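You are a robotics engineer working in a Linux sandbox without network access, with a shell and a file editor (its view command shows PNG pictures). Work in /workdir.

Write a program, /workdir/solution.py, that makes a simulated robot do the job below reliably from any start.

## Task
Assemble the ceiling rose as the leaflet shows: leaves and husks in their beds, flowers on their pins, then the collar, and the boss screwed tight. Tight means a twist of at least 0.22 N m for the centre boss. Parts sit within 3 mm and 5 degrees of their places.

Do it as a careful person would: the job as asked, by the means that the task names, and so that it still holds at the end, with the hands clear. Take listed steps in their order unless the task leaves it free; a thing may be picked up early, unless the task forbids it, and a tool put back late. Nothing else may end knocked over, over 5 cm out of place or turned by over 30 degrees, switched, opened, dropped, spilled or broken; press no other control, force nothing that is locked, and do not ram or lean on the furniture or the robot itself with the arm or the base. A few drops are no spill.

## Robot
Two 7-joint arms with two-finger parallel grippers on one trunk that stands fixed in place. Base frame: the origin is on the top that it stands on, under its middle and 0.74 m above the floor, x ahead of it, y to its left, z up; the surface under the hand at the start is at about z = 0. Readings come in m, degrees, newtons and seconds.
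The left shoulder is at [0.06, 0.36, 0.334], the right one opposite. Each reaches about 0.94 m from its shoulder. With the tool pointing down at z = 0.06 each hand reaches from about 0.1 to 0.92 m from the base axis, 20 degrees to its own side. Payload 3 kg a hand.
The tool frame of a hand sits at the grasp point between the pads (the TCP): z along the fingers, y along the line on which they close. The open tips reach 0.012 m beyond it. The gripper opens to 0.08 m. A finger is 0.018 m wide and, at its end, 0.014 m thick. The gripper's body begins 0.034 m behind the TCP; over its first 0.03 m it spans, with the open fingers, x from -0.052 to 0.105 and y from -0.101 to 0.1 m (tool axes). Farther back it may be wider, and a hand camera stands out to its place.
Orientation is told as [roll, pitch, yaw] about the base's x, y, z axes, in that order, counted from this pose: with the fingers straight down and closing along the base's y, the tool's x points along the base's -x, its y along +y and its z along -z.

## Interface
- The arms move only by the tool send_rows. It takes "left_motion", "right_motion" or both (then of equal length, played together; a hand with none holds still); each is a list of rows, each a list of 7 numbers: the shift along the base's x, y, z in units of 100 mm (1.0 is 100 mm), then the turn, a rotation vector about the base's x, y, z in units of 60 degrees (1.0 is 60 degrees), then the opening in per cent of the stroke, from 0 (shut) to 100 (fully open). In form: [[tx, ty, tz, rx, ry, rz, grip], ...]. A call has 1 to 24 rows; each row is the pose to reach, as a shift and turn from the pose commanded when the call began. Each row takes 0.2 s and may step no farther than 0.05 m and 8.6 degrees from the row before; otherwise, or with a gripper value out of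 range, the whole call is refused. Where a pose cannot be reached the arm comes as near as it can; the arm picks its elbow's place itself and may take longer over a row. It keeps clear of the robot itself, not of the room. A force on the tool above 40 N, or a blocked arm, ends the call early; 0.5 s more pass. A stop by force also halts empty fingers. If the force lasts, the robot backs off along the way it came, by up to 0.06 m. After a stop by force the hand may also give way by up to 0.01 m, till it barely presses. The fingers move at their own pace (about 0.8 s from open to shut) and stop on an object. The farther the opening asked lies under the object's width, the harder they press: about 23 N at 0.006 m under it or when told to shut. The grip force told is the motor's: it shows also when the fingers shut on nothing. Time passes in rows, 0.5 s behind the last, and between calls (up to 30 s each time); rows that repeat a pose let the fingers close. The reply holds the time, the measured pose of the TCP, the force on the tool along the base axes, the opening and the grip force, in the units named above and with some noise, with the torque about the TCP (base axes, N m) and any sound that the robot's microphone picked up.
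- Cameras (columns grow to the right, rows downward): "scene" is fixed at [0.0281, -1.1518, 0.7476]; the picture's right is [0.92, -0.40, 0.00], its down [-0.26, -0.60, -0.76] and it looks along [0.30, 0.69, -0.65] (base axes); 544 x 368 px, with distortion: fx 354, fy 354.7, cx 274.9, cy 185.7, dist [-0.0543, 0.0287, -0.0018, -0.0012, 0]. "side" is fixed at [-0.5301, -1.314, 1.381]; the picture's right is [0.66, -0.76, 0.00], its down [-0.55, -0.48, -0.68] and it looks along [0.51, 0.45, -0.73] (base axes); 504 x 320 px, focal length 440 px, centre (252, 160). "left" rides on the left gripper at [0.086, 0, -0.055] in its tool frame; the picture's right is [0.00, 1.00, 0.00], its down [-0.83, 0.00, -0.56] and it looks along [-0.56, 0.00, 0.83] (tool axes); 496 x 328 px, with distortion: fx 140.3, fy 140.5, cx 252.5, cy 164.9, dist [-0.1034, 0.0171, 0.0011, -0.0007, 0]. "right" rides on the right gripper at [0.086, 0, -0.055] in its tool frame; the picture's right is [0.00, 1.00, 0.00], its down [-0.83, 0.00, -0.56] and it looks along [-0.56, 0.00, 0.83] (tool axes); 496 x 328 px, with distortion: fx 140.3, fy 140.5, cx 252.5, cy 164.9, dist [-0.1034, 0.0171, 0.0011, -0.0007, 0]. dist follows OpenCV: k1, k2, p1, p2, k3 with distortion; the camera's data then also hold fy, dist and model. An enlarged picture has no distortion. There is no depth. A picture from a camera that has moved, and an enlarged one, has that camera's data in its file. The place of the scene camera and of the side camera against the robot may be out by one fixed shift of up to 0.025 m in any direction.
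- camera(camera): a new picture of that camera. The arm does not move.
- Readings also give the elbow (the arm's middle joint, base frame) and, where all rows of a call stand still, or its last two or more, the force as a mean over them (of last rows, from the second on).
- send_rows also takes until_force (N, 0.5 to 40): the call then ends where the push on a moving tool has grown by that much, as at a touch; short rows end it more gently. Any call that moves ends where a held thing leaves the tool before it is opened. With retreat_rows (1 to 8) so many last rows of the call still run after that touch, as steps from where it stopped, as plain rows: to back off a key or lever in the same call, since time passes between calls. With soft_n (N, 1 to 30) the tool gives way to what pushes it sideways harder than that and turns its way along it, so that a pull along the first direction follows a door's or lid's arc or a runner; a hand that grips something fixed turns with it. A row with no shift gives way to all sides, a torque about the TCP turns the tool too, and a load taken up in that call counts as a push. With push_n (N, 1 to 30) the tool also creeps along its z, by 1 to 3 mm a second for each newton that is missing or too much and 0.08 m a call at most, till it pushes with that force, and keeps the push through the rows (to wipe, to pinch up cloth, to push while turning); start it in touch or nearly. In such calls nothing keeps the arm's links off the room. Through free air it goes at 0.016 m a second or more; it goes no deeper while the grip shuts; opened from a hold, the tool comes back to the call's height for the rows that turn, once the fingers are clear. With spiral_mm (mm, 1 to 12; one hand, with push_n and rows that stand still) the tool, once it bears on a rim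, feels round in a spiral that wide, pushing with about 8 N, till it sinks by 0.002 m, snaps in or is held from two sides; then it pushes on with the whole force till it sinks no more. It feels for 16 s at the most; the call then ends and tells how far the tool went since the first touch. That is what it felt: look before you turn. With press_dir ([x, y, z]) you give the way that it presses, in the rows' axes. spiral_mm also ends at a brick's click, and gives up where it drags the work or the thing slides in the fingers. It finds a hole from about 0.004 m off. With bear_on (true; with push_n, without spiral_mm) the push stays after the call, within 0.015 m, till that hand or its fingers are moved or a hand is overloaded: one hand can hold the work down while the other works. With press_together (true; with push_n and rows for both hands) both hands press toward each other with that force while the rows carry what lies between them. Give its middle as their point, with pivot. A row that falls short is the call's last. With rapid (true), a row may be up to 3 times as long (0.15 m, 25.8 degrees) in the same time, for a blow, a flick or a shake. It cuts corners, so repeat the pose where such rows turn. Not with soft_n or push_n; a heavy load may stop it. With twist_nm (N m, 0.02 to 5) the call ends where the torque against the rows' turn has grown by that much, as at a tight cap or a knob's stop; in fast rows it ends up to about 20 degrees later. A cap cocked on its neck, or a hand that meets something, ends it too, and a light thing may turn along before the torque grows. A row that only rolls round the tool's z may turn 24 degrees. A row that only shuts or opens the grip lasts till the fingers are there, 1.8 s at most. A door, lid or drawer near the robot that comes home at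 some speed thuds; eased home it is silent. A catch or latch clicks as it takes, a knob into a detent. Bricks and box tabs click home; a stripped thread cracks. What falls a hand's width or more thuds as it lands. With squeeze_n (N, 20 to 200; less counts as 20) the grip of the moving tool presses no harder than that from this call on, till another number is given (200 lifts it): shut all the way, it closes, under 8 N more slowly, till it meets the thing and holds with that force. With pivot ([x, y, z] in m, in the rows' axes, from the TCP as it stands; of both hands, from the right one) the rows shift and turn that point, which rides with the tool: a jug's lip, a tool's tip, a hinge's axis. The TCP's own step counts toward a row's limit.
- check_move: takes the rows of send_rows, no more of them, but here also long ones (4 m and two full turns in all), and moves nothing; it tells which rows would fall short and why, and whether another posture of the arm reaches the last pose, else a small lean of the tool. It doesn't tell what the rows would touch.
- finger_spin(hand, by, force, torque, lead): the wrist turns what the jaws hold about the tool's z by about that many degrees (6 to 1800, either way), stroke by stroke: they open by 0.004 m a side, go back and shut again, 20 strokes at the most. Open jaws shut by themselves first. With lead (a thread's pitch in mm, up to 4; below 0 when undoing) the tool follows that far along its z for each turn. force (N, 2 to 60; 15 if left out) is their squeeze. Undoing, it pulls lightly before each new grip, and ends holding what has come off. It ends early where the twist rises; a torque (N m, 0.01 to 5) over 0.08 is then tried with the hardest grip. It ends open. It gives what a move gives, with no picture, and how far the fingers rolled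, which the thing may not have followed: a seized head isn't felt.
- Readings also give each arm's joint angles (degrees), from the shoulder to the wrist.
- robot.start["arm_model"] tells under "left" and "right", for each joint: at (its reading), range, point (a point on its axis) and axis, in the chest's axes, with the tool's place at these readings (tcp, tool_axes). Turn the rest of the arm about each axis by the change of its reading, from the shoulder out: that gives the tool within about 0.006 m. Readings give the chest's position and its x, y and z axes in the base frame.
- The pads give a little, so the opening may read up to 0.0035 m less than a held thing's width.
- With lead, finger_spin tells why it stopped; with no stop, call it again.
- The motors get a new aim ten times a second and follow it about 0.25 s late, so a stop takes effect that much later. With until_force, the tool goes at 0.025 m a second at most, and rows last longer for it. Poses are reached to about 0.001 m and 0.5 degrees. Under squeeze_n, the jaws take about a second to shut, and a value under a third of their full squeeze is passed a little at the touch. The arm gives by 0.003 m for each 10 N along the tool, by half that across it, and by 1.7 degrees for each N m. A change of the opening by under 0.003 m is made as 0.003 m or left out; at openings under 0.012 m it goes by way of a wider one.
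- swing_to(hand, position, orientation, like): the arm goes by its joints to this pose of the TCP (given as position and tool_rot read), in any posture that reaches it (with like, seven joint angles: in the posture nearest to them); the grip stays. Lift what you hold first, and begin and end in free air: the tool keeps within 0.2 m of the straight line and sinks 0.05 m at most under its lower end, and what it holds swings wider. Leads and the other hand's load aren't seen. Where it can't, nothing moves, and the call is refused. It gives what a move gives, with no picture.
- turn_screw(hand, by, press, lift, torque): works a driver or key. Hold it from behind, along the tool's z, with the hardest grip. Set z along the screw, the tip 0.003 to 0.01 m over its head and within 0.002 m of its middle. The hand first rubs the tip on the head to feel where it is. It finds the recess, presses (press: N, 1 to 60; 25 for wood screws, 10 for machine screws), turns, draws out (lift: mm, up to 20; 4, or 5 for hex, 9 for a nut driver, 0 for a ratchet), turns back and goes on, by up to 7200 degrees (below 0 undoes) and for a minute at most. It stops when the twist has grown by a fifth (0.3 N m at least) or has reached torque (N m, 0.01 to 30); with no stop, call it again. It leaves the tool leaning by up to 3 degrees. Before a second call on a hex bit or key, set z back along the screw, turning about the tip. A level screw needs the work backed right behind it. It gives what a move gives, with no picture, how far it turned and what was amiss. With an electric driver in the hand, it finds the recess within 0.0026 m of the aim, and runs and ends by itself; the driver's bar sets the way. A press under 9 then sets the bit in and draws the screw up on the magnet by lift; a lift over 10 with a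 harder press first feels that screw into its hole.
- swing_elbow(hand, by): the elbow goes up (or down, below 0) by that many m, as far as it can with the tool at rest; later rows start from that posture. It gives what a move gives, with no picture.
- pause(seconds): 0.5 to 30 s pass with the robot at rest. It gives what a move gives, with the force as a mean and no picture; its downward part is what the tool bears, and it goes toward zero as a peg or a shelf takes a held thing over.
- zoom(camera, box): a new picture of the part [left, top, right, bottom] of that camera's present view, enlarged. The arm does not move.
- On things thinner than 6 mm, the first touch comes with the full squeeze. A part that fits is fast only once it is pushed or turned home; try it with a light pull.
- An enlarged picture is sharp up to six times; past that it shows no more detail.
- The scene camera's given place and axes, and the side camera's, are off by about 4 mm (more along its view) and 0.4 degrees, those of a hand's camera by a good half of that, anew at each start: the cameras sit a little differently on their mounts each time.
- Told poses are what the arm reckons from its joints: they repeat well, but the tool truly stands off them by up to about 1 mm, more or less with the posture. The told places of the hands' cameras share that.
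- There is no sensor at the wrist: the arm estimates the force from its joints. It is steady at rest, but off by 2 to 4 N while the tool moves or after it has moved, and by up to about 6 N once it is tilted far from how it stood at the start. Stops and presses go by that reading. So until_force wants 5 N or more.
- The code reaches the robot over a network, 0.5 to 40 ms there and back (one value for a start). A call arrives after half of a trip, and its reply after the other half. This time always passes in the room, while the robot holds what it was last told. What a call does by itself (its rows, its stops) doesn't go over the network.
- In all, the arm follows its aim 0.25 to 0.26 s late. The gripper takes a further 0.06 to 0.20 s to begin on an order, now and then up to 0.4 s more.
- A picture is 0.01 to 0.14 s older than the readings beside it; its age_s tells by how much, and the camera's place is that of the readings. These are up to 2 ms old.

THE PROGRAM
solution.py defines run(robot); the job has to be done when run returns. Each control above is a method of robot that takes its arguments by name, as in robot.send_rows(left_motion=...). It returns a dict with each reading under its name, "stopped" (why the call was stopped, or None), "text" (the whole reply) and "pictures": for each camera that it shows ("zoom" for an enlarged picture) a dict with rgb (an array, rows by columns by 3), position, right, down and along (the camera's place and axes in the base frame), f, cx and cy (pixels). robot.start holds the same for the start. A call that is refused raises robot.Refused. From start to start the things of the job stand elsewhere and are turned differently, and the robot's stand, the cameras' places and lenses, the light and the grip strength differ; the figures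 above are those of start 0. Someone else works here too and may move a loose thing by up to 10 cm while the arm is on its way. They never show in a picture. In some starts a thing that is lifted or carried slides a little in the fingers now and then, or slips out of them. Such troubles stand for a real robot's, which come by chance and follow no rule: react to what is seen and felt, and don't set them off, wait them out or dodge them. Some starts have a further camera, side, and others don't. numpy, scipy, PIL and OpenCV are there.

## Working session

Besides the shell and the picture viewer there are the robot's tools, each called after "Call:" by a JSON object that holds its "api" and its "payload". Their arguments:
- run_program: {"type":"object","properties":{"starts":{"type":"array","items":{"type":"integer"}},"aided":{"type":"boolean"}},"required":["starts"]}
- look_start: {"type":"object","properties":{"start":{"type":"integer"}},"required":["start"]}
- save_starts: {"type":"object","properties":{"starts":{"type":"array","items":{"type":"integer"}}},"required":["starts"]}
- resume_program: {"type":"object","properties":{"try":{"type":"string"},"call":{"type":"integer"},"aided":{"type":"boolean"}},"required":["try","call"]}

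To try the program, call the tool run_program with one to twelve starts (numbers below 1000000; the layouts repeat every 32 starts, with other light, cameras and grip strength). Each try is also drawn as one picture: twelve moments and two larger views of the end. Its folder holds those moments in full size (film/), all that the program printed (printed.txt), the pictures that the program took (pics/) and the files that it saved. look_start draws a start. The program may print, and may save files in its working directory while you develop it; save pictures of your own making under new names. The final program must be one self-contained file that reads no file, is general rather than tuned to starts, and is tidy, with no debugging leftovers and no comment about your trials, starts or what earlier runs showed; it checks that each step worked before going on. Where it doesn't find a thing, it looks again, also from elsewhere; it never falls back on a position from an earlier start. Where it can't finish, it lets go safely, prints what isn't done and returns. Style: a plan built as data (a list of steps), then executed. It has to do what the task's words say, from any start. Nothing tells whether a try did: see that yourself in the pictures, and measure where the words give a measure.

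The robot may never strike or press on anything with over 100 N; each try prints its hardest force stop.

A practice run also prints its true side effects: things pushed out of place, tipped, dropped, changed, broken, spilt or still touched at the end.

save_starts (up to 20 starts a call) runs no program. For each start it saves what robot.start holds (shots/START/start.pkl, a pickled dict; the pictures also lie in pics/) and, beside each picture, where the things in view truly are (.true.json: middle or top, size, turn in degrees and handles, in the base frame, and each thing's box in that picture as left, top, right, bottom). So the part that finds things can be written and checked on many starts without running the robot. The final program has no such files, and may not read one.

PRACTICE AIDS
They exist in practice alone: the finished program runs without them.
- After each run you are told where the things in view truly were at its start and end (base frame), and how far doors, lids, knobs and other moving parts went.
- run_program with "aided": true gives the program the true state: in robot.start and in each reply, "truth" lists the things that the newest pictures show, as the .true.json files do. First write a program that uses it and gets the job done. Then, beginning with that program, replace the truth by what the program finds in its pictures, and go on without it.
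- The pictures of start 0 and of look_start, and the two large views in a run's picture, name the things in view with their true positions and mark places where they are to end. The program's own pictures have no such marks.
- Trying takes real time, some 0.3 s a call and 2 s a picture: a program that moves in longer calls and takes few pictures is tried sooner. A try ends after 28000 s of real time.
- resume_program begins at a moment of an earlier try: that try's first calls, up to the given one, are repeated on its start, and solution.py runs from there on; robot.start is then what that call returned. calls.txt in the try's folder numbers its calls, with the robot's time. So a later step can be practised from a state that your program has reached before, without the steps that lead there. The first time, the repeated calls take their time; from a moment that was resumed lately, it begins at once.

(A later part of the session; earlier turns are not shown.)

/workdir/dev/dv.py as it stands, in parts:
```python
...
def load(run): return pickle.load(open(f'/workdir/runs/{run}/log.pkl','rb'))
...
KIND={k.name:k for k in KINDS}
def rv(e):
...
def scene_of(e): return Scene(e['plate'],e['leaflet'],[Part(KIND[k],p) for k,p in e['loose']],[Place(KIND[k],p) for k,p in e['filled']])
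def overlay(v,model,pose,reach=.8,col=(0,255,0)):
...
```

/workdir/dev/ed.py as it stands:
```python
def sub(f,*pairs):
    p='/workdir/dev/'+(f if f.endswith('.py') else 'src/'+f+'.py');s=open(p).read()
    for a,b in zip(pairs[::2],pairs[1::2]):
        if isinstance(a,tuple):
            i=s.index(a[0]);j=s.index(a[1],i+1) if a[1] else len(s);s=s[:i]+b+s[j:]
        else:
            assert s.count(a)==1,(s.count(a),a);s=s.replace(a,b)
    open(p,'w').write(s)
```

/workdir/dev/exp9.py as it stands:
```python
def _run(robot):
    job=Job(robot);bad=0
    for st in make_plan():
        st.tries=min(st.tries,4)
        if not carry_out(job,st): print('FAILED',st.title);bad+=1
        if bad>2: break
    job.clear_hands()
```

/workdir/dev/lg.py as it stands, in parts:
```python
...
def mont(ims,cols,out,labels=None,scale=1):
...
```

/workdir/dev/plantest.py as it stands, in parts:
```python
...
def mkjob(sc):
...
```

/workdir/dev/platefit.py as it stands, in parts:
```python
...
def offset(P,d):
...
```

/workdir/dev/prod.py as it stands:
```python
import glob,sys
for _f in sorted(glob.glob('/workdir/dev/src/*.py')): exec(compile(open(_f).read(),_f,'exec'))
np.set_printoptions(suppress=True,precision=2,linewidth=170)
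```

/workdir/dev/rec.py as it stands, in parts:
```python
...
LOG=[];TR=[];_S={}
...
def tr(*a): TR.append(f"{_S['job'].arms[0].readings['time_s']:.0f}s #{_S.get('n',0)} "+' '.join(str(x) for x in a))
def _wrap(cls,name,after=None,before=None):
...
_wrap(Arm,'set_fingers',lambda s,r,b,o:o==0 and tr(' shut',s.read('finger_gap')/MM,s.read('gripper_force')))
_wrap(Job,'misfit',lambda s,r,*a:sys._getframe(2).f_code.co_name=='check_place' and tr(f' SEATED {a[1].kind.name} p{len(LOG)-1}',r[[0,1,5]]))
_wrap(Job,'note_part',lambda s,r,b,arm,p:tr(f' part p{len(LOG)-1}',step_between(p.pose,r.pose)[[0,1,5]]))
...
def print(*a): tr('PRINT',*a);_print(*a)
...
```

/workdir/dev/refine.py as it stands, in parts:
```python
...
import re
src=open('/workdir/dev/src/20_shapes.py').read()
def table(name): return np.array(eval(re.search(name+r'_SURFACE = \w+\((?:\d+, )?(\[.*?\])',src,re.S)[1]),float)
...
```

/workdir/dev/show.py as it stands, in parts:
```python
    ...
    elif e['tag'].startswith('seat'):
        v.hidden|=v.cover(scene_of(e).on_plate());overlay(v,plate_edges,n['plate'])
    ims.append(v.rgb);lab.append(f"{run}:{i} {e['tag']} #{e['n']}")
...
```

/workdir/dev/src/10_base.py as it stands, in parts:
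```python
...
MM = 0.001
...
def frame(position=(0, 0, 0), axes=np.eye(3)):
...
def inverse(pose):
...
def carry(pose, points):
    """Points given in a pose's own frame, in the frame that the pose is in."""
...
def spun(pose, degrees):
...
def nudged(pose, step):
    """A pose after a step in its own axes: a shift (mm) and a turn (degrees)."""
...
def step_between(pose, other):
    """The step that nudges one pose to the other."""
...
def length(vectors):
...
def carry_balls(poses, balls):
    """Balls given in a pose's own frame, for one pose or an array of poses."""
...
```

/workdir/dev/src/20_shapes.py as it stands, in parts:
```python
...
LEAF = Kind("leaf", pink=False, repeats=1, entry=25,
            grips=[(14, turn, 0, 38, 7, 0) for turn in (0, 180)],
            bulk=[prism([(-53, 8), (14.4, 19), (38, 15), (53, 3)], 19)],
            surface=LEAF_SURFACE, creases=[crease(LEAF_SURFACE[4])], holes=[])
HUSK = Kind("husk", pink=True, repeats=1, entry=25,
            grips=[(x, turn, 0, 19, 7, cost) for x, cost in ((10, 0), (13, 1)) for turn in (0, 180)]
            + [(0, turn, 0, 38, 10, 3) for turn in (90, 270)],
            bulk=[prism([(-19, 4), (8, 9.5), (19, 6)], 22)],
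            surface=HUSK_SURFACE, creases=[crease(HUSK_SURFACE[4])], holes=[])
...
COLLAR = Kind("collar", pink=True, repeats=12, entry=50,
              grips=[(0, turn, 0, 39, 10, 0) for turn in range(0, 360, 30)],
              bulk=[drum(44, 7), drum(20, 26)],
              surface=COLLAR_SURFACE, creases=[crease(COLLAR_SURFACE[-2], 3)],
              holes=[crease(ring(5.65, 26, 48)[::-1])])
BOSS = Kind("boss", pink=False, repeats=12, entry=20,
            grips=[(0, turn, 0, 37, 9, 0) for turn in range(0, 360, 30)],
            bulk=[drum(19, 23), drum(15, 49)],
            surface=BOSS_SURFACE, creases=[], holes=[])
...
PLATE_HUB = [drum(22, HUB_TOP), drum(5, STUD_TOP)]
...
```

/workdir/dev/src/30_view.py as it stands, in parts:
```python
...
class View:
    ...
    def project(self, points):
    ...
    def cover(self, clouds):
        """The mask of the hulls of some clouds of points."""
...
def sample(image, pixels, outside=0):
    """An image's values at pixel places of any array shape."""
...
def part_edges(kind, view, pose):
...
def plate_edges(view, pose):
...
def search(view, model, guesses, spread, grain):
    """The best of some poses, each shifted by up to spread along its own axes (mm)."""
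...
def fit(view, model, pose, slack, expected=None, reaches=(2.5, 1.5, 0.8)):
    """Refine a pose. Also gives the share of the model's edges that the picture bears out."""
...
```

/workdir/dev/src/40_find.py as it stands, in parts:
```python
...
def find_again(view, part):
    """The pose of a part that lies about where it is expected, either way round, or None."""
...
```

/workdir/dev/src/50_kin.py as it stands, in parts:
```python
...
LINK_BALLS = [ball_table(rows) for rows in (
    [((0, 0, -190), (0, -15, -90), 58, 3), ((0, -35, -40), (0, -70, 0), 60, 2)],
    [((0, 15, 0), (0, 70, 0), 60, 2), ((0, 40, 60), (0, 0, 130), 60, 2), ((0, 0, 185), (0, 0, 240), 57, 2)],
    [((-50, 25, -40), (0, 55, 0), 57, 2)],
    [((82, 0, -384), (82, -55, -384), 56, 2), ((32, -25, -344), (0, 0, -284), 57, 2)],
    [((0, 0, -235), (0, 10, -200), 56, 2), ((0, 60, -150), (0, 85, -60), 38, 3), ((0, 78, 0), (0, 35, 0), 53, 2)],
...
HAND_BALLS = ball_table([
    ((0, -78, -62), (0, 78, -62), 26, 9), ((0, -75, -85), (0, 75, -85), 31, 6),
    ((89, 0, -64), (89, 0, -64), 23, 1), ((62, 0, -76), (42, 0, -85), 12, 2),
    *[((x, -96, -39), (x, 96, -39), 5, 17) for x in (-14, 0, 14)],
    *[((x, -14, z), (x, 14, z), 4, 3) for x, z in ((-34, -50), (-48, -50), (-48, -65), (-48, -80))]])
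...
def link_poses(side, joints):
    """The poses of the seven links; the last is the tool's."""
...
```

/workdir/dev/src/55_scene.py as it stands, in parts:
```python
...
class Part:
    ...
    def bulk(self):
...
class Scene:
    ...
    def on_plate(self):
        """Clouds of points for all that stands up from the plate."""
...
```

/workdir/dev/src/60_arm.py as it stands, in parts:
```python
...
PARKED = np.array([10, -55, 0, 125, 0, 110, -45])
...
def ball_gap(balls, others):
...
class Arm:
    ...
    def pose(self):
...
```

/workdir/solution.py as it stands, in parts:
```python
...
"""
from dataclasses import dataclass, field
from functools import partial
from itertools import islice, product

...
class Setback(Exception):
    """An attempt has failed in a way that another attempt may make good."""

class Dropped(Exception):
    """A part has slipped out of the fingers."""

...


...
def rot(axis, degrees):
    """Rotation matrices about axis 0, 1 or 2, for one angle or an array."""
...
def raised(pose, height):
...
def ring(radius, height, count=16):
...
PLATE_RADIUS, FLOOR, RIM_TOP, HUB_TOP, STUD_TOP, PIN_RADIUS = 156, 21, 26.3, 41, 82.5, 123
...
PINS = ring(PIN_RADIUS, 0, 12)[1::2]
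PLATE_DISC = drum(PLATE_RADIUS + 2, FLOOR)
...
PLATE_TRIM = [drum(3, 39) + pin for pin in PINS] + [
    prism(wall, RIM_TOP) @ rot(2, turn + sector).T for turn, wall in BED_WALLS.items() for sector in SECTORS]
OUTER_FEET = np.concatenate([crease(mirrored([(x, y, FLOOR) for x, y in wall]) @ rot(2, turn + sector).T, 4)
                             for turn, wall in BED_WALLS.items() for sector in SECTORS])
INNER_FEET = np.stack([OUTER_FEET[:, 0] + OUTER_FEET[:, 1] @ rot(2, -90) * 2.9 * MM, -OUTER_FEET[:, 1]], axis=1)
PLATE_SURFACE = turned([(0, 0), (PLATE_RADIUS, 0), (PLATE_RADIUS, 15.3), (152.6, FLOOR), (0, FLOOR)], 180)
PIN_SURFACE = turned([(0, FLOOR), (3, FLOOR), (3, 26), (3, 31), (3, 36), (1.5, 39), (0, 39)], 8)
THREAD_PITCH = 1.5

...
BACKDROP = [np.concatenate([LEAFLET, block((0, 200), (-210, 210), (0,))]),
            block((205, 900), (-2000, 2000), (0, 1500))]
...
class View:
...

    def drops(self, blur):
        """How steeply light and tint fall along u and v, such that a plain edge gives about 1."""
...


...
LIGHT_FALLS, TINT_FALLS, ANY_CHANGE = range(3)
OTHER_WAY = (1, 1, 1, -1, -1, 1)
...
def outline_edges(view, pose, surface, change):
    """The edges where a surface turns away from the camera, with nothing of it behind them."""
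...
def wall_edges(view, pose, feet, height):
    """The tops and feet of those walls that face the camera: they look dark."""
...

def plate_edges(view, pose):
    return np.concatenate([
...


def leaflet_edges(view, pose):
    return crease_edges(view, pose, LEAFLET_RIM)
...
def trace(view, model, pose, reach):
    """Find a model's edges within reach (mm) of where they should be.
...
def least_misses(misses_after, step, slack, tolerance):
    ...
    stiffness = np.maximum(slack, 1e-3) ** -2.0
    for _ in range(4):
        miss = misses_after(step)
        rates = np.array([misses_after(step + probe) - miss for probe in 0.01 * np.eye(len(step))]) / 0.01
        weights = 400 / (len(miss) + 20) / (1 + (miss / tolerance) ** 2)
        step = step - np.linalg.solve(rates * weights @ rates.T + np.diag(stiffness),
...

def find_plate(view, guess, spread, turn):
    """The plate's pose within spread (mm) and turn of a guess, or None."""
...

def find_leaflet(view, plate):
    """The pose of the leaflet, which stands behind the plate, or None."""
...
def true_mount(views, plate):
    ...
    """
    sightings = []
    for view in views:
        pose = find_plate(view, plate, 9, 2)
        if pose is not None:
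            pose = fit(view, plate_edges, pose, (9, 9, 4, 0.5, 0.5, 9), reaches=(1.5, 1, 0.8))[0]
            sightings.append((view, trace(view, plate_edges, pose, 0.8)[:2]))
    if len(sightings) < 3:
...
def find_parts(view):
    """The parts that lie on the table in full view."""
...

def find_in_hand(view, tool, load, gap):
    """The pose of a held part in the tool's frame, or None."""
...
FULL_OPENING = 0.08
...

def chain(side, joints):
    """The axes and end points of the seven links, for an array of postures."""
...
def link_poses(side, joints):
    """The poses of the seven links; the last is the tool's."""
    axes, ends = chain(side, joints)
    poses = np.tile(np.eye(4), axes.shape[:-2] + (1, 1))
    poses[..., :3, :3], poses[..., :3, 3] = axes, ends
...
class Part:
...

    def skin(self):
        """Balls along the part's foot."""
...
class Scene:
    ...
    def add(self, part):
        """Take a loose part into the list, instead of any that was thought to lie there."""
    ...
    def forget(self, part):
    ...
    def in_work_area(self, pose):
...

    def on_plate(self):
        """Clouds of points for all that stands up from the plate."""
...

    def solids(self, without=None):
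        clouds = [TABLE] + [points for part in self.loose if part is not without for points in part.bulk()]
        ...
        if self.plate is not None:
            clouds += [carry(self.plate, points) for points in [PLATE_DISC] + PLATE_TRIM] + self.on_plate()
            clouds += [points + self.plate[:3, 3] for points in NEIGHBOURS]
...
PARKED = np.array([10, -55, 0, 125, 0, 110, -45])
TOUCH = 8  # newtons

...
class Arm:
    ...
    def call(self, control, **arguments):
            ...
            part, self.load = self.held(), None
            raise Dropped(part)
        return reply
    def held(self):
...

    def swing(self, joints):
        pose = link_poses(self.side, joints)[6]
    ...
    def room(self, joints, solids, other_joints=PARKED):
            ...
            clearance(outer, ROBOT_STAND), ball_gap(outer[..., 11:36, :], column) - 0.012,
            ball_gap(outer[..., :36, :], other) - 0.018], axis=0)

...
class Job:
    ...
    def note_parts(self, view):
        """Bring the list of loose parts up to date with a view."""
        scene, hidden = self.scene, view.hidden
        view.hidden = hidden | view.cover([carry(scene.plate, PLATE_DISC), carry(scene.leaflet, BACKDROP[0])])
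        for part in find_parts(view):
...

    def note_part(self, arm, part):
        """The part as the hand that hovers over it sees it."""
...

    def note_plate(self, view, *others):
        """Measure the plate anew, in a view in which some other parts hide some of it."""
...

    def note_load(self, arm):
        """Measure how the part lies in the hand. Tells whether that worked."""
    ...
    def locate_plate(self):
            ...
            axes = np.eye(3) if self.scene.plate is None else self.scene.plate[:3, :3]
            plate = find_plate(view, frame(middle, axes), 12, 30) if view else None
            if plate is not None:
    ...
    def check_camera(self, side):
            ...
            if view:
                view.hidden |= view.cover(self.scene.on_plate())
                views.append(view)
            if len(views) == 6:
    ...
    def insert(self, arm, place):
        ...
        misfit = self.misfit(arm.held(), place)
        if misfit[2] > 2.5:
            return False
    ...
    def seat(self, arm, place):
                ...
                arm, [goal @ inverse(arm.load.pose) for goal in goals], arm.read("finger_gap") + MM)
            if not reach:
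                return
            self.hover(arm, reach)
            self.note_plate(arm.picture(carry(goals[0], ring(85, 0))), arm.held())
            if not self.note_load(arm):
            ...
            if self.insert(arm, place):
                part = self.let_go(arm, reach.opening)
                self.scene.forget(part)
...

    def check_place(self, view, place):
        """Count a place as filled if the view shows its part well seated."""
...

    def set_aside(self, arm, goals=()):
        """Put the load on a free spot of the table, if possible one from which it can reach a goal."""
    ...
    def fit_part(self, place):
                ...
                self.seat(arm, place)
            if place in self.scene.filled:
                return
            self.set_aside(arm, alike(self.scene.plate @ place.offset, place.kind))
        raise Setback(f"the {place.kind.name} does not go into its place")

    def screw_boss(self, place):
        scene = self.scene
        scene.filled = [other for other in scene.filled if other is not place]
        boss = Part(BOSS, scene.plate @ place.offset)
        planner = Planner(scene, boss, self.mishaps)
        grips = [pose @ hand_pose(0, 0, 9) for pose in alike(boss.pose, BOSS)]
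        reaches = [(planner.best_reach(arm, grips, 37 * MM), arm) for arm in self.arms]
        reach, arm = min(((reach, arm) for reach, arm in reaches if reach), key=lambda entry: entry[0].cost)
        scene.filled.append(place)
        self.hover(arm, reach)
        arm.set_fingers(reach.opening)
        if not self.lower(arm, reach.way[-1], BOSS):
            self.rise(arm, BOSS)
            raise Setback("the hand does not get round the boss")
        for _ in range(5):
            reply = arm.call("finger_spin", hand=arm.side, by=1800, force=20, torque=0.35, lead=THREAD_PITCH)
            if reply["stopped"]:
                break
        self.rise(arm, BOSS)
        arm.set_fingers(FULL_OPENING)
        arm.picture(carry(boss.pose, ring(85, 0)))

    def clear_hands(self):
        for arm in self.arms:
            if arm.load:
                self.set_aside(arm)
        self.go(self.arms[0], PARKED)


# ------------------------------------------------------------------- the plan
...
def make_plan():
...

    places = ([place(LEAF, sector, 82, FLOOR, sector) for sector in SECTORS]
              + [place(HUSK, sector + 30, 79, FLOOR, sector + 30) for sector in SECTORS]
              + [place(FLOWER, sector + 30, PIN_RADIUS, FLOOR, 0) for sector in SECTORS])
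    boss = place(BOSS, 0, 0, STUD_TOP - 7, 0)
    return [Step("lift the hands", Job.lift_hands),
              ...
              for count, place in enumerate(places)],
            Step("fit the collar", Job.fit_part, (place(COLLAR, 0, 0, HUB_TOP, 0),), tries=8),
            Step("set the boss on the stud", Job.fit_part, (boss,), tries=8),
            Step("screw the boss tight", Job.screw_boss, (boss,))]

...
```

View /workdir/view/a.png

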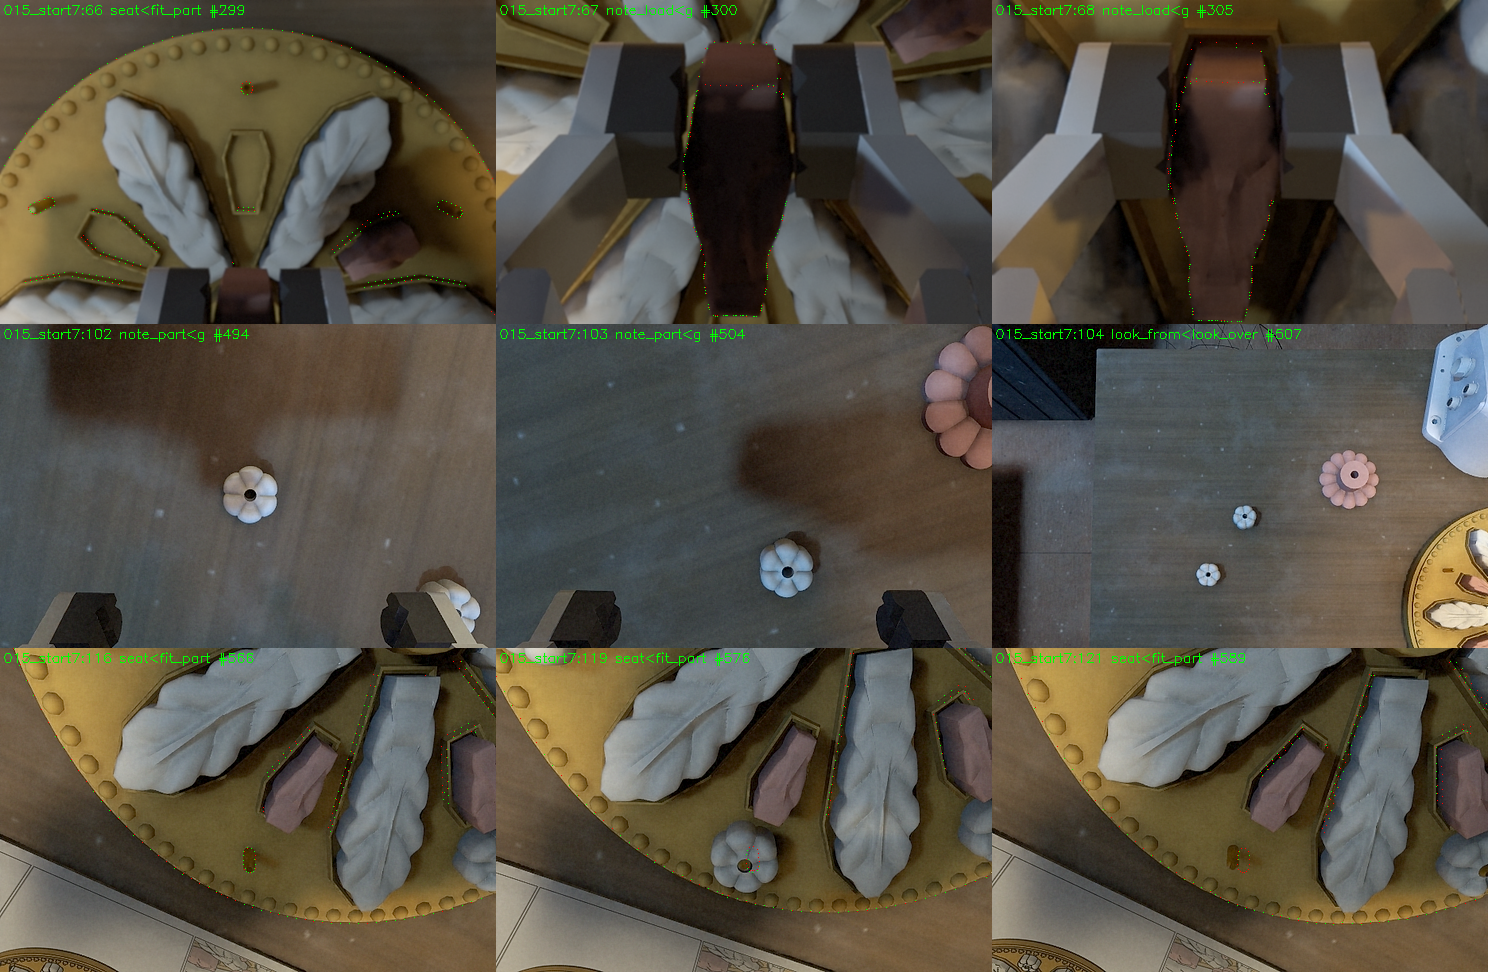

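```bash
cd /workdir/dev; export OMP_NUM_THREADS=1; cat > t5.py <<'E'
from dv import *
import re
def balls(side,q):
    P=link_poses(side,np.array(q,float));B=[carry_balls(P[l],LINK_BALLS[l]) for l in range(7)]+[carry_balls(P[6],HAND_BALLS)]
    return B,P
def gaps(ql,qr):
    A,P=balls('left',ql);B,Q=balls('right',qr)
    G=np.array([[ball_gap(a,b) for b in B] for a in A])/MM;i,j=np.unravel_index(G.argmin(),G.shape)
    return G,f'left link {i+1} right link {j+1} gap {G.min():.0f}',P,Q
for q in ([73.5,40.5,5.9,87.6,-17.6,51.4,-91.4],[72.6,30.3,6.6,98.6,-17.1,50.6,-91.3],[71.6,34,6.2,97.7,-15.9,52.6,-61.9]):
    G,t,P,Q=gaps(q,PARKED);print(t,P[6][:3,3]/MM)
print(G.round());print(Q[:,:3,3]/MM)
for run,i in (('015_start7',66),('015_start7',68),('015_start7',71)):
    e=load(run)[i];print(e['q'],gaps(e['q']['left'],e['q']['right'])[1])
E
python t5.py; sed -n '325,335p' ../runs/015_start7/calls.txt | cut -c1-250
```

```text
left link 6 right link 2 gap 29 [ 228.03 -334.67  146.53]
left link 6 right link 2 gap 35 [ 218.32 -295.96  186.05]
left link 6 right link 2 gap 45 [ 230.44 -280.23  146.45]
[[603. 511. 623. 673. 656. 729. 674. 627.]
 [555. 446. 519. 551. 452. 521. 474. 445.]
 [483. 380. 475. 491. 359. 414. 368. 340.]
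 [359. 258. 353. 364. 249. 302. 248. 208.]
 [144.  89. 331. 350. 249. 286. 228. 175.]
 [ 66.  45. 267. 300. 287. 285. 231. 177.]
 [ 72.  68. 338. 382. 400. 400. 348. 295.]
 [ 69.  90. 373. 425. 458. 459. 409. 357.]]
[[  60.   -360.    334.  ]
 [  60.   -360.    334.  ]
 [-148.32 -396.73  582.83]
 [ 179.25 -338.97  791.69]
 [ 179.25 -338.97  791.69]
 [ 265.92 -323.69  791.69]
 [ 265.92 -323.69  584.69]]
{'left': [59.2, 52.9, 11.4, 66.5, 19.1, 74.1, 60.0], 'right': [9.7, -54.8, 0.2, 124.9, 0.0, 110.1, -45.4]} left link 8 right link 1 gap 87
{'left': [60.9, 60.4, 12.2, 69.0, 20.0, 64.0, 58.0], 'right': [9.7, -54.8, 0.2, 124.9, 0.0, 110.1, -45.4]} left link 8 right link 1 gap 58
{'left': [46.9, 28.3, 7.3, 109.6, -5.5, 52.5, -2.7], 'right': [9.7, -54.8, 0.2, 124.9, 0.0, 110.1, -45.4]} left link 8 right link 2 gap 262
325 498.4 s send_rows
326 501.1 s send_rows
327 503.4 s swing_to
328 505.0 s swing_to
329 505.8 s swing_to
330 506.7 s swing_to
331 511.4 s swing_to
332 512.4 s send_rows
333 512.4 s zoom
334 512.5 s check_move
335 514.5 s send_rows
```

View /workdir/runs/015_start7/film.png

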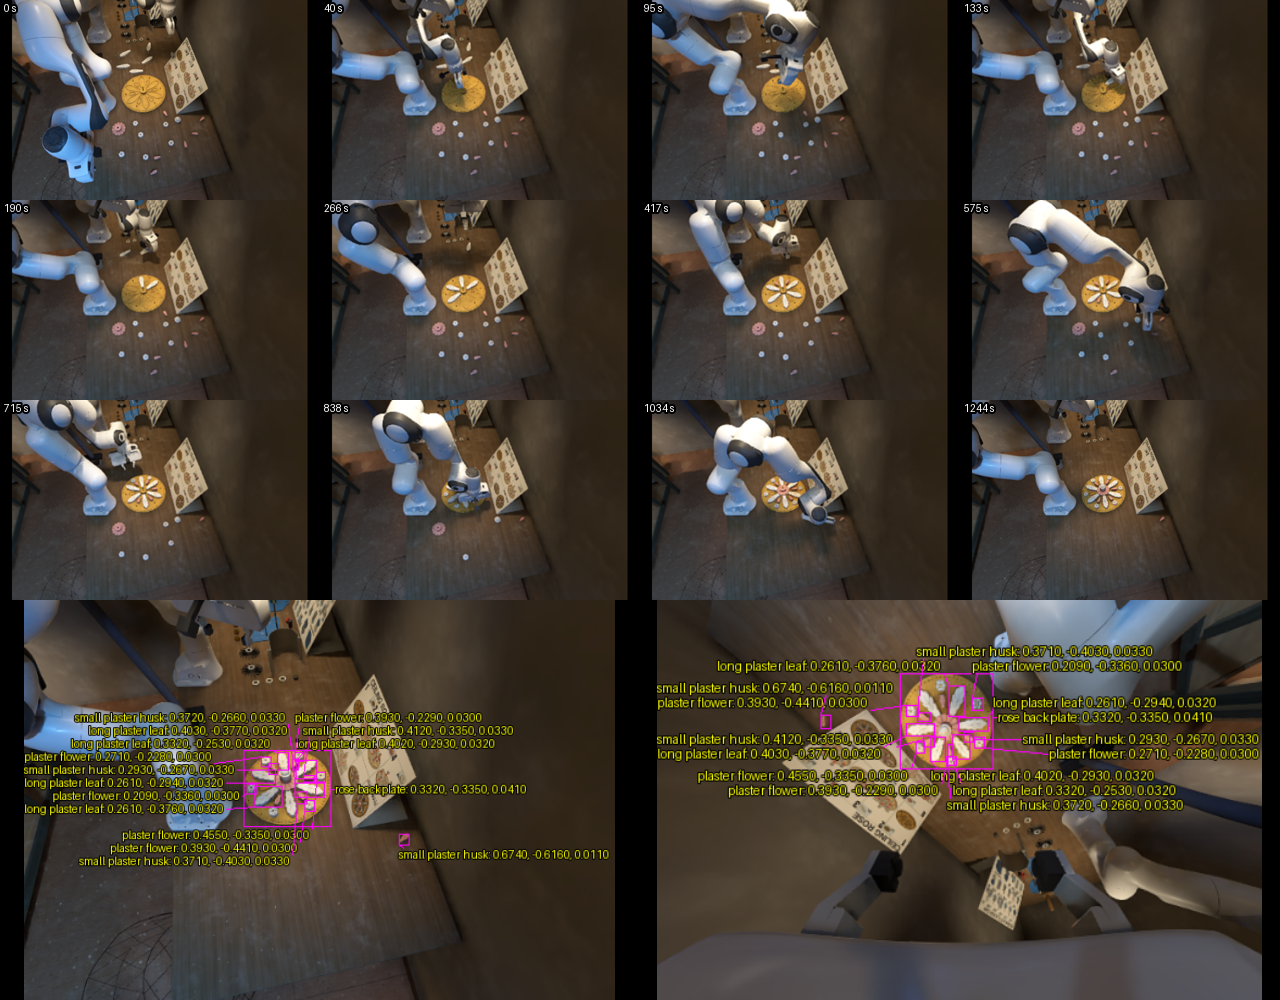

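```bash
cd /workdir/dev; export OMP_NUM_THREADS=1; cat > t6.py <<'E'
from dv import *
import time
def rose_edges(filled, view, pose):
    parts=[Part(p.kind,pose@p.offset) for p in filled]
    out=[];covers=[view.cover(part.bulk()) for part in parts]
    count=np.sum(covers+[view.cover([carry(pose,pts) for pts in PLATE_HUB])],axis=0,dtype=np.float32)
    e=plate_edges(view,pose);out.append(e[sample(count,view.project(carry(pose,e[:,:3])))<.5])
    for pl,part,c in zip(filled,parts,covers):
        if c.any() and pl.kind in (LEAF,HUSK):
            e=part_edges(pl.kind,view,part.pose)[::3];e[:,:3]=carry(pl.offset,e[:,:3])
            out.append(e[sample(count-c,view.project(carry(pose,e[:,:3])))<.5])
    return np.concatenate(out)
rng=np.random.default_rng(0)
for run in sys.argv[1:]:
    L=load(run);ref=[e for e in L if 'look_over' in e['tag']][0]['plate'];R={}
    for i,e in enumerate(L):
        if not e['tag'].startswith('seat'): continue
        sc=scene_of(e);c=e['points'].mean(0);loc=carry(inverse(ref),c)
        sc.plate=g=nudged(ref,np.r_[rng.normal(0,.7,2),0,0,0,rng.normal(0,.2)])
        for name in ('old','fix','rose','rosefix'):
            v=rv(e);v.hidden|=v.cover([carry(e['tool']@e['load'][1],b) for b in KIND[e['load'][0]].bulk] if e['load'] else Part(KIND[L[i-1]['load'][0]],L[i-1]['tool']@L[i-1]['load'][1]).bulk())
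            if name in('old','fix'): v.hidden|=v.cover(sc.on_plate());m=plate_edges
            else: m=partial(rose_edges,sc.filled)
            t=time.time();fx='fix' in name
            p=search(v,m,[spun(g,a) for a in ((0,) if fx else (-1,0,1))],(3,3,0),1.5);p,s=fit(v,m,p,(3,3,0,0,0,.15 if fx else 1),g,reaches=(1.5,1,.8))
            R.setdefault(name,[]).append(np.r_[(carry(p,loc)-c)[:2]/MM,step_between(ref,p)[5],s,time.time()-t,i])
    for n,r in R.items(): r=np.array(r);print(run,n,'std',r[:,:3].std(0),'max',abs(r[:,:3]).max(0),'share',np.sort(r[:,3])[:3],'t',r[:,4].mean().round(2),r[length(r[:,:2]).argmax(),5])
E
(python t6.py 015_start7 & python t6.py 015_start16; wait)
cat > t7.py <<'E'
from dv import *
ims=[]
for run in sys.argv[1:]:
  L=load(run)
  for e in L[-2:]:
    v=rv(e);P=e['plate']
    m=partial(part_edges,BOSS);p=search(v,m,[P@frame((0,0,.072))],(0,0,9),1);p,s=fit(v,m,p,(.3,.3,9,0,0,0));overlay(v,m,p)
    v.hidden|=v.cover(Part(BOSS,p).bulk());c=find_again(v,Part(COLLAR,P@frame((0,0,.0415))));overlay(v,partial(part_edges,COLLAR),c)
    print(run,step_between(P,p),s,step_between(P,c));ims.append(v.rgb)
mont(ims,2,'a')
E
python t7.py 015_start7 015_start16
```

```text
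015_start16 old std [0.33 0.35 0.06] max [1.11 0.94 0.14] share [0.75 0.76 0.76] t 0.09 72.0
015_start16 fix std [0.35 0.36 0.07] max [1.27 1.04 0.18] share [0.74 0.74 0.78] t 0.08 86.0
015_start16 rose std [0.31 0.42 0.07] max [1.14 0.97 0.17] share [0.72 0.75 0.75] t 0.14 86.0
015_start16 rosefix std [0.33 0.43 0.09] max [1.2  1.1  0.22] share [0.73 0.73 0.75] t 0.12 86.0
015_start7 old std [0.69 0.97 0.36] max [1.88 5.79 2.18] share [0.71 0.73 0.75] t 0.09 119.0
015_start7 fix std [0.71 0.52 0.11] max [1.88 1.33 0.25] share [0.74 0.74 0.75] t 0.08 66.0
015_start7 rose std [0.64 0.41 0.16] max [1.87 1.13 0.43] share [0.67 0.71 0.73] t 0.13 91.0
015_start7 rosefix std [0.68 0.47 0.11] max [1.95 1.17 0.32] share [0.68 0.72 0.73] t 0.11 91.0
015_start7 [ 0.37 -0.07 75.65 -0.    0.    0.  ] 1.0 [-0.49  0.64 41.5  -0.   -0.    0.51]
015_start7 [-0.42  0.34 69.26  0.   -0.   -0.  ] 0.912621359223301 [-1.36  1.35 41.5  -0.   -0.    0.22]
015_start16 [-0.04  0.19 76.81 -0.   -0.    0.  ] 0.90625 [-0.87  0.23 41.5   0.   -0.    0.58]
015_start16 [ 0.09 -0.65 68.63  0.    0.   -0.  ] 0.9519230769230769 [-1.09 -0.54 41.5   0.   -0.    0.2 ]
```

View /workdir/view/a.png

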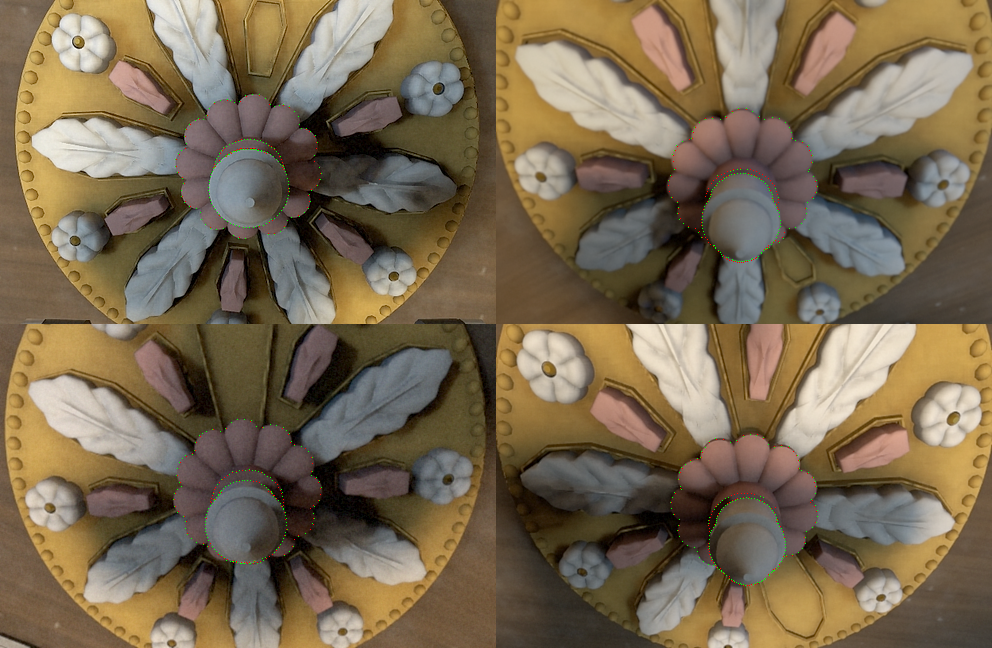

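```bash
cd /workdir/dev; export OMP_NUM_THREADS=1; python - <<'E'
from ed import sub
sub('30_view',('def plate_edges','def leaflet_edges'),'''def plate_edges(fittings, view, pose):
    """The plate's edges, but for those behind some clouds of points that ride on it."""
    edges = np.concatenate([
        wall_edges(view, pose, OUTER_FEET, RIM_TOP - FLOOR), wall_edges(view, pose, INNER_FEET, 2.8),
        outline_edges(view, pose, PLATE_SURFACE, TINT_FALLS) * OTHER_WAY,
        *[outline_edges(view, pose, PIN_SURFACE + pin, ANY_CHANGE) for pin in PINS]])
    covered = view.cover(carry(pose, points) for points in fittings)
    return edges[sample(covered, view.project(carry(pose, edges[:, :3]))) < 0.5]


''','''    def drops(self''','''    def without(self, clouds):
        """The same view, with all that some clouds of points cover counted as hidden."""
        view = copy(self)
        view.hidden = self.hidden | self.cover(clouds)
        return view

    def drops(self''')
sub('10_base','from dataclasses','from copy import copy\nfrom dataclasses')
sub('40_find',('def find_plate','def find_leaflet'),'''def find_plate(view, guess, spread, turn, fittings=PLATE_HUB):
    """The plate's pose within spread (mm) and turn of a guess, or None."""
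    model = partial(plate_edges, fittings)
    pose = search(view, model, [spun(guess, angle) for angle in range(-turn, turn + 1)], (spread, spread, 0), 1.5)
    pose, share = fit(view, model, pose, (spread, spread, 0, 0, 0, turn + 0.15), guess, reaches=(1.5, 1, 0.8))
    return pose if share > 0.55 else None


''',"    sightings = []\n","    model, sightings = partial(plate_edges, PLATE_HUB), []\n","fit(view, plate_edges, pose, (9","fit(view, model, pose, (9","trace(view, plate_edges, pose, 0.8)","trace(view, model, pose, 0.8)",
'def find_in_hand(','''def boss_height(view, plate):
    """How high (mm) the boss sits on the stud, or None if it is not there."""
    model = partial(part_edges, BOSS)
    pose = search(view, model, [raised(plate, (STUD_TOP - 9) * MM)], (0, 0, 9), 1)
    pose, share = fit(view, model, pose, (0.3, 0.3, 9, 0, 0, 0))
    return pose[2, 3] / MM if share > 0.6 else None


def find_in_hand(''')
sub('20_shapes',"THREAD_PITCH = 1.5","SEAT, COLLAR_TOP, THREAD_START, THREAD_PITCH = FLOOR + 0.5, 67.5, 76.5, 1.5")
sub('55_scene',('    def on_plate','    def solids'),'''    def fittings(self):
        """Clouds of points, in the plate's frame, for all that stands up from it."""
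        return PLATE_HUB + [carry(place.offset, points) for place in self.filled for points in place.kind.bulk]

    def due(self, place):
        """The part as it should lie in a place."""
        return Part(place.kind, self.plate @ place.offset)

''',"[carry(self.plate, points) for points in [PLATE_DISC] + PLATE_TRIM] + self.on_plate()","[carry(self.plate, points) for points in [PLATE_DISC] + PLATE_TRIM + self.fittings()]")
sub('60_arm','other) - 0.018]','other) - 0.045]')
sub('80_job',("        scene, hidden = self.scene, view.hidden\n        view.hidden = hidden | view.cover([carry","    def note_part("),'''        scene = self.scene
        for part in find_parts(view.without([carry(scene.plate, PLATE_DISC), carry(scene.leaflet, BACKDROP[0])])):
            if scene.in_work_area(part.pose):
                scene.add(part)

''',("    def note_plate","    def note_load"),'''    def note_plate(self, view):
        plate = find_plate(view, self.scene.plate, 3, 0, self.scene.fittings())
        if plate is None:
            self.locate_plate()
            raise Setback("the plate is not where it was")
        self.scene.plate = plate

''',"12, 30) if view","12, 30, self.scene.fittings()) if view","                view.hidden |= view.cover(self.scene.on_plate())\n","",
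"if misfit[2] > 2.5:","if misfit[2] > 3:","            if not reach:\n                return\n            self.hover","            if not reach or reach.cost > 2 * EASY:\n                return\n            self.hover",
"ring(85, 0))), arm.held())","ring(85, 0))).without(arm.held().bulk()))",
("                part = self.let_go(arm, reach.opening)","                return\n"),'''                self.scene.forget(self.let_go(arm, reach.opening))
                self.scene.filled.append(place)
                self.check_place(place, arm.picture(carry(goals[0], ring(85, 0))))
''',("    def check_place","    def set_aside"),'''    def seen_in(self, place, view):
        """The part that a view shows in or about a place, or None."""
        due = self.scene.due(place)
        others = [self.scene.due(other) for other in self.scene.filled]
        nearer = [points for other in others for points in other.bulk()
                  if length(points.mean(axis=0) - view.pose[:3, 3]) < length(due.middle() - view.pose[:3, 3]) - 0.015]
        pose = find_again(view.without(nearer), due)
        return None if pose is None else Part(place.kind, pose)

    def sits_right(self, part, place):
        misfit = self.misfit(part, place)
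        return length(misfit[:2]) < 2.5 and (abs(misfit[5]) < 3.5 or place.kind is BOSS)

    def views_of(self, spot, radius):
        """Close views of a spot from one side after another."""
        for bearing in (90, 270, 180, 0):
            eye = spot + rot(2, bearing) @ (0.05, 0, 0.15 + radius * MM)
            view = self.look_from(eye, spot, ring(radius, 0) + spot, range(0, 360, 45))
            if view:
                yield view

    def check_place(self, place, view):
        """Make sure that a place holds its part, if need be with further views."""
        found = None
        for view in chain([view], islice(self.views_of(self.scene.due(place).pose[:3, 3], 85), 2)):
            self.note_plate(view)
            found = self.seen_in(place, view) or found
            if found and self.sits_right(found, place):
                return
        self.scene.filled.remove(place)
        if not found:
            raise Lost(self.scene.due(place), "is not in its place")
        self.scene.add(found)
        raise Setback(f"a {place.kind.name} does not sit right")

    def inspect(self, places):
        """Make sure that all of some places still hold their parts."""
        for place in places:
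            self.fit_part(place)
        view = next(self.views_of(self.scene.plate[:3, 3], PLATE_RADIUS + 10), None)
        if not view:
            raise Setback("no camera gets over the plate")
        for place in places:
            self.check_place(place, view)

''',
'''        for _ in range(4):
            arm, relay''','''        for _ in range(4):
            if place in self.scene.filled:
                return
            arm, relay''','''            if place in self.scene.filled:
                return
            self.set_aside(arm, alike(self.scene.plate @ place.offset, place.kind))
''','''            if arm.load:
                self.set_aside(arm, alike(self.scene.plate @ place.offset, place.kind))
''',("    def screw_boss","    def clear_hands"),'''    def screw_boss(self, place):
        """Run the boss down its thread and tighten it."""
        self.fit_part(place)
        boss = self.scene.due(place)
        planner = Planner(replace(self.scene, filled=self.scene.filled[:-1]), boss, self.mishaps)
        grips = [pose @ hand_pose(0, 0, 9) for pose in alike(boss.pose, BOSS)]
        reaches = {arm: planner.best_reach(arm, grips, 37 * MM) for arm in self.arms}
        arm = min(filter(reaches.get, self.arms), key=lambda arm: reaches[arm].cost, default=None)
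        if not arm:
            raise Setback("no hand reaches the boss from above")
        self.hover(arm, reaches[arm])
        self.note_plate(arm.picture(carry(boss.pose, ring(85, 0))))
        grip = self.scene.due(place).pose @ inverse(boss.pose) @ reaches[arm].way[-1]
        arm.set_fingers(reaches[arm].opening)
        tight = self.lower(arm, grip, BOSS) and any("twist" in arm.spin(1800) for _ in range(5))
        self.rise(arm, BOSS)
        arm.set_fingers(FULL_OPENING)
        view = arm.picture(carry(boss.pose, ring(85, 0)))
        self.note_plate(view)
        height = boss_height(view, self.scene.plate)
        if height is None:
            self.check_place(place, view)
            raise Setback("the boss's height is not to be seen")
        place.offset[2, 3] = height * MM
        if not tight or height > COLLAR_TOP + 3:
            self.mishaps.append((arm.side, grip))
            raise Setback("the boss is not tight on the collar")

''')
sub('10_base','import islice','import chain, islice','dataclass, field','dataclass, field, replace',('class Dropped','# -----'),'''class Lost(Exception):
    """A part has gone astray, near the pose that it is given with."""

    def __init__(self, part, how):
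        super().__init__(f"a {part.kind.name} {how}")
        self.part = part


''')
sub('50_kin','def chain(','def skeleton(','    axes, ends = chain(side, joints)\n    poses','    axes, ends = skeleton(side, joints)\n    poses','        axes, ends = chain(','        axes, ends = skeleton(')
sub('55_scene','    def skin(','''    def middle(self):
        return np.concatenate(self.bulk()).mean(axis=0)

    def skin(''')
sub('60_arm','raise Dropped(part)','raise Lost(part, "has slipped out of the fingers")','TOUCH = 8  # newtons','TOUCH = 8       # N\nTIGHT = 0.35    # N m: what the boss needs, with a margin for the error of the reading','    def swing(','''    def spin(self, degrees):
        """Turn the boss between the fingers. Tells what stopped it."""
        return str(self.call("finger_spin", hand=self.side, by=degrees, force=20, torque=TIGHT,
                             lead=float(np.copysign(THREAD_PITCH, degrees)))["stopped"])

    def swing(''')
sub('90_run','Dropped','Lost','82, FLOOR','82, SEAT','79, FLOOR','79, SEAT','PIN_RADIUS, FLOOR','PIN_RADIUS, SEAT',
'    boss = place(BOSS, 0, 0, STUD_TOP - 7, 0)','    collar, boss = place(COLLAR, 0, 0, HUB_TOP + 0.5, 0), place(BOSS, 0, 0, THREAD_START, 0)',
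'            Step("fit the collar", Job.fit_part, (place(COLLAR, 0, 0, HUB_TOP, 0),), tries=8),','''            Step("check leaves, husks and flowers", Job.inspect, (places,), tries=6),
            Step("fit the collar", Job.fit_part, (collar,), tries=8),''','(boss,))]','(boss,)),\n            Step("check the whole rose", Job.inspect, (places + [collar, boss],))]')
sub('rec.py',"_wrap(Job,'misfit',lambda s,r,*a:sys._getframe(2).f_code.co_name=='check_place' and tr(f' SEATED {a[1].kind.name} p{len(LOG)-1}',r[[0,1,5]]))","_wrap(Job,'seen_in',lambda s,r,b,pl,v:tr(f' SEATED {pl.kind.name} p{len(LOG)-1}',r and s.misfit(r,pl)[[0,1,5]],'' if r and s.sits_right(r,pl) else 'WRONG'))")
sub('show.py',"v.hidden|=v.cover(scene_of(e).on_plate());overlay(v,plate_edges,n['plate'])","overlay(v,partial(plate_edges,scene_of(e).fittings()),n['plate'])")
sub('exp9.py','min(st.tries,4)','min(st.tries,5)')
E
./build.sh rec.py exp9.py; python -m pyflakes ../solution.py 2>&1 | head; cat > t8.py <<'E'
from dv import *
from plantest import mkjob
import time
L=load('015_start16');e=L[-1];job=mkjob(scene_of(e));v=rv(e);job.note_plate(v);print(boss_height(v,job.scene.plate))
job.scene.filled[-1].offset[2,3]=.0675
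t=time.time()
for pl in job.scene.filled:
    p=job.seen_in(pl,v);print(pl.kind.name,p and job.misfit(p,pl)[[0,1,5]],end='; ')
print(time.time()-t)
E
python t8.py
```

```text
1669 ../solution.py
python3.13: No module named pyflakes
67.80059583019255
leaf [-0.16  0.13  0.31]; leaf [-0.46  0.24 -0.68]; leaf [ 0.01 -0.07  0.13]; leaf [ 0.42 -0.15  0.34]; leaf [ 0.65 -0.17 -0.33]; husk [-0.59  0.51 -0.36]; husk [ 0.27 -0.09 -1.11]; husk [ 0.23 -0.1  -0.42]; husk [-0.81 -0.18 -0.28]; husk [-1.19  0.78  0.3 ]; husk [-0.21  0.12 -0.41]; flower None; flower [-0.41 -0.19 -0.72]; flower [-0.07  0.45 -0.51]; flower [-0.18  0.68 -2.83]; flower [ 0.59  0.62 -0.77]; flower [ 0.12  0.5  -0.04]; collar [-1.09  0.26  0.24]; boss [ -0.07  -0.28 -12.19]; 1.7373719215393066
```

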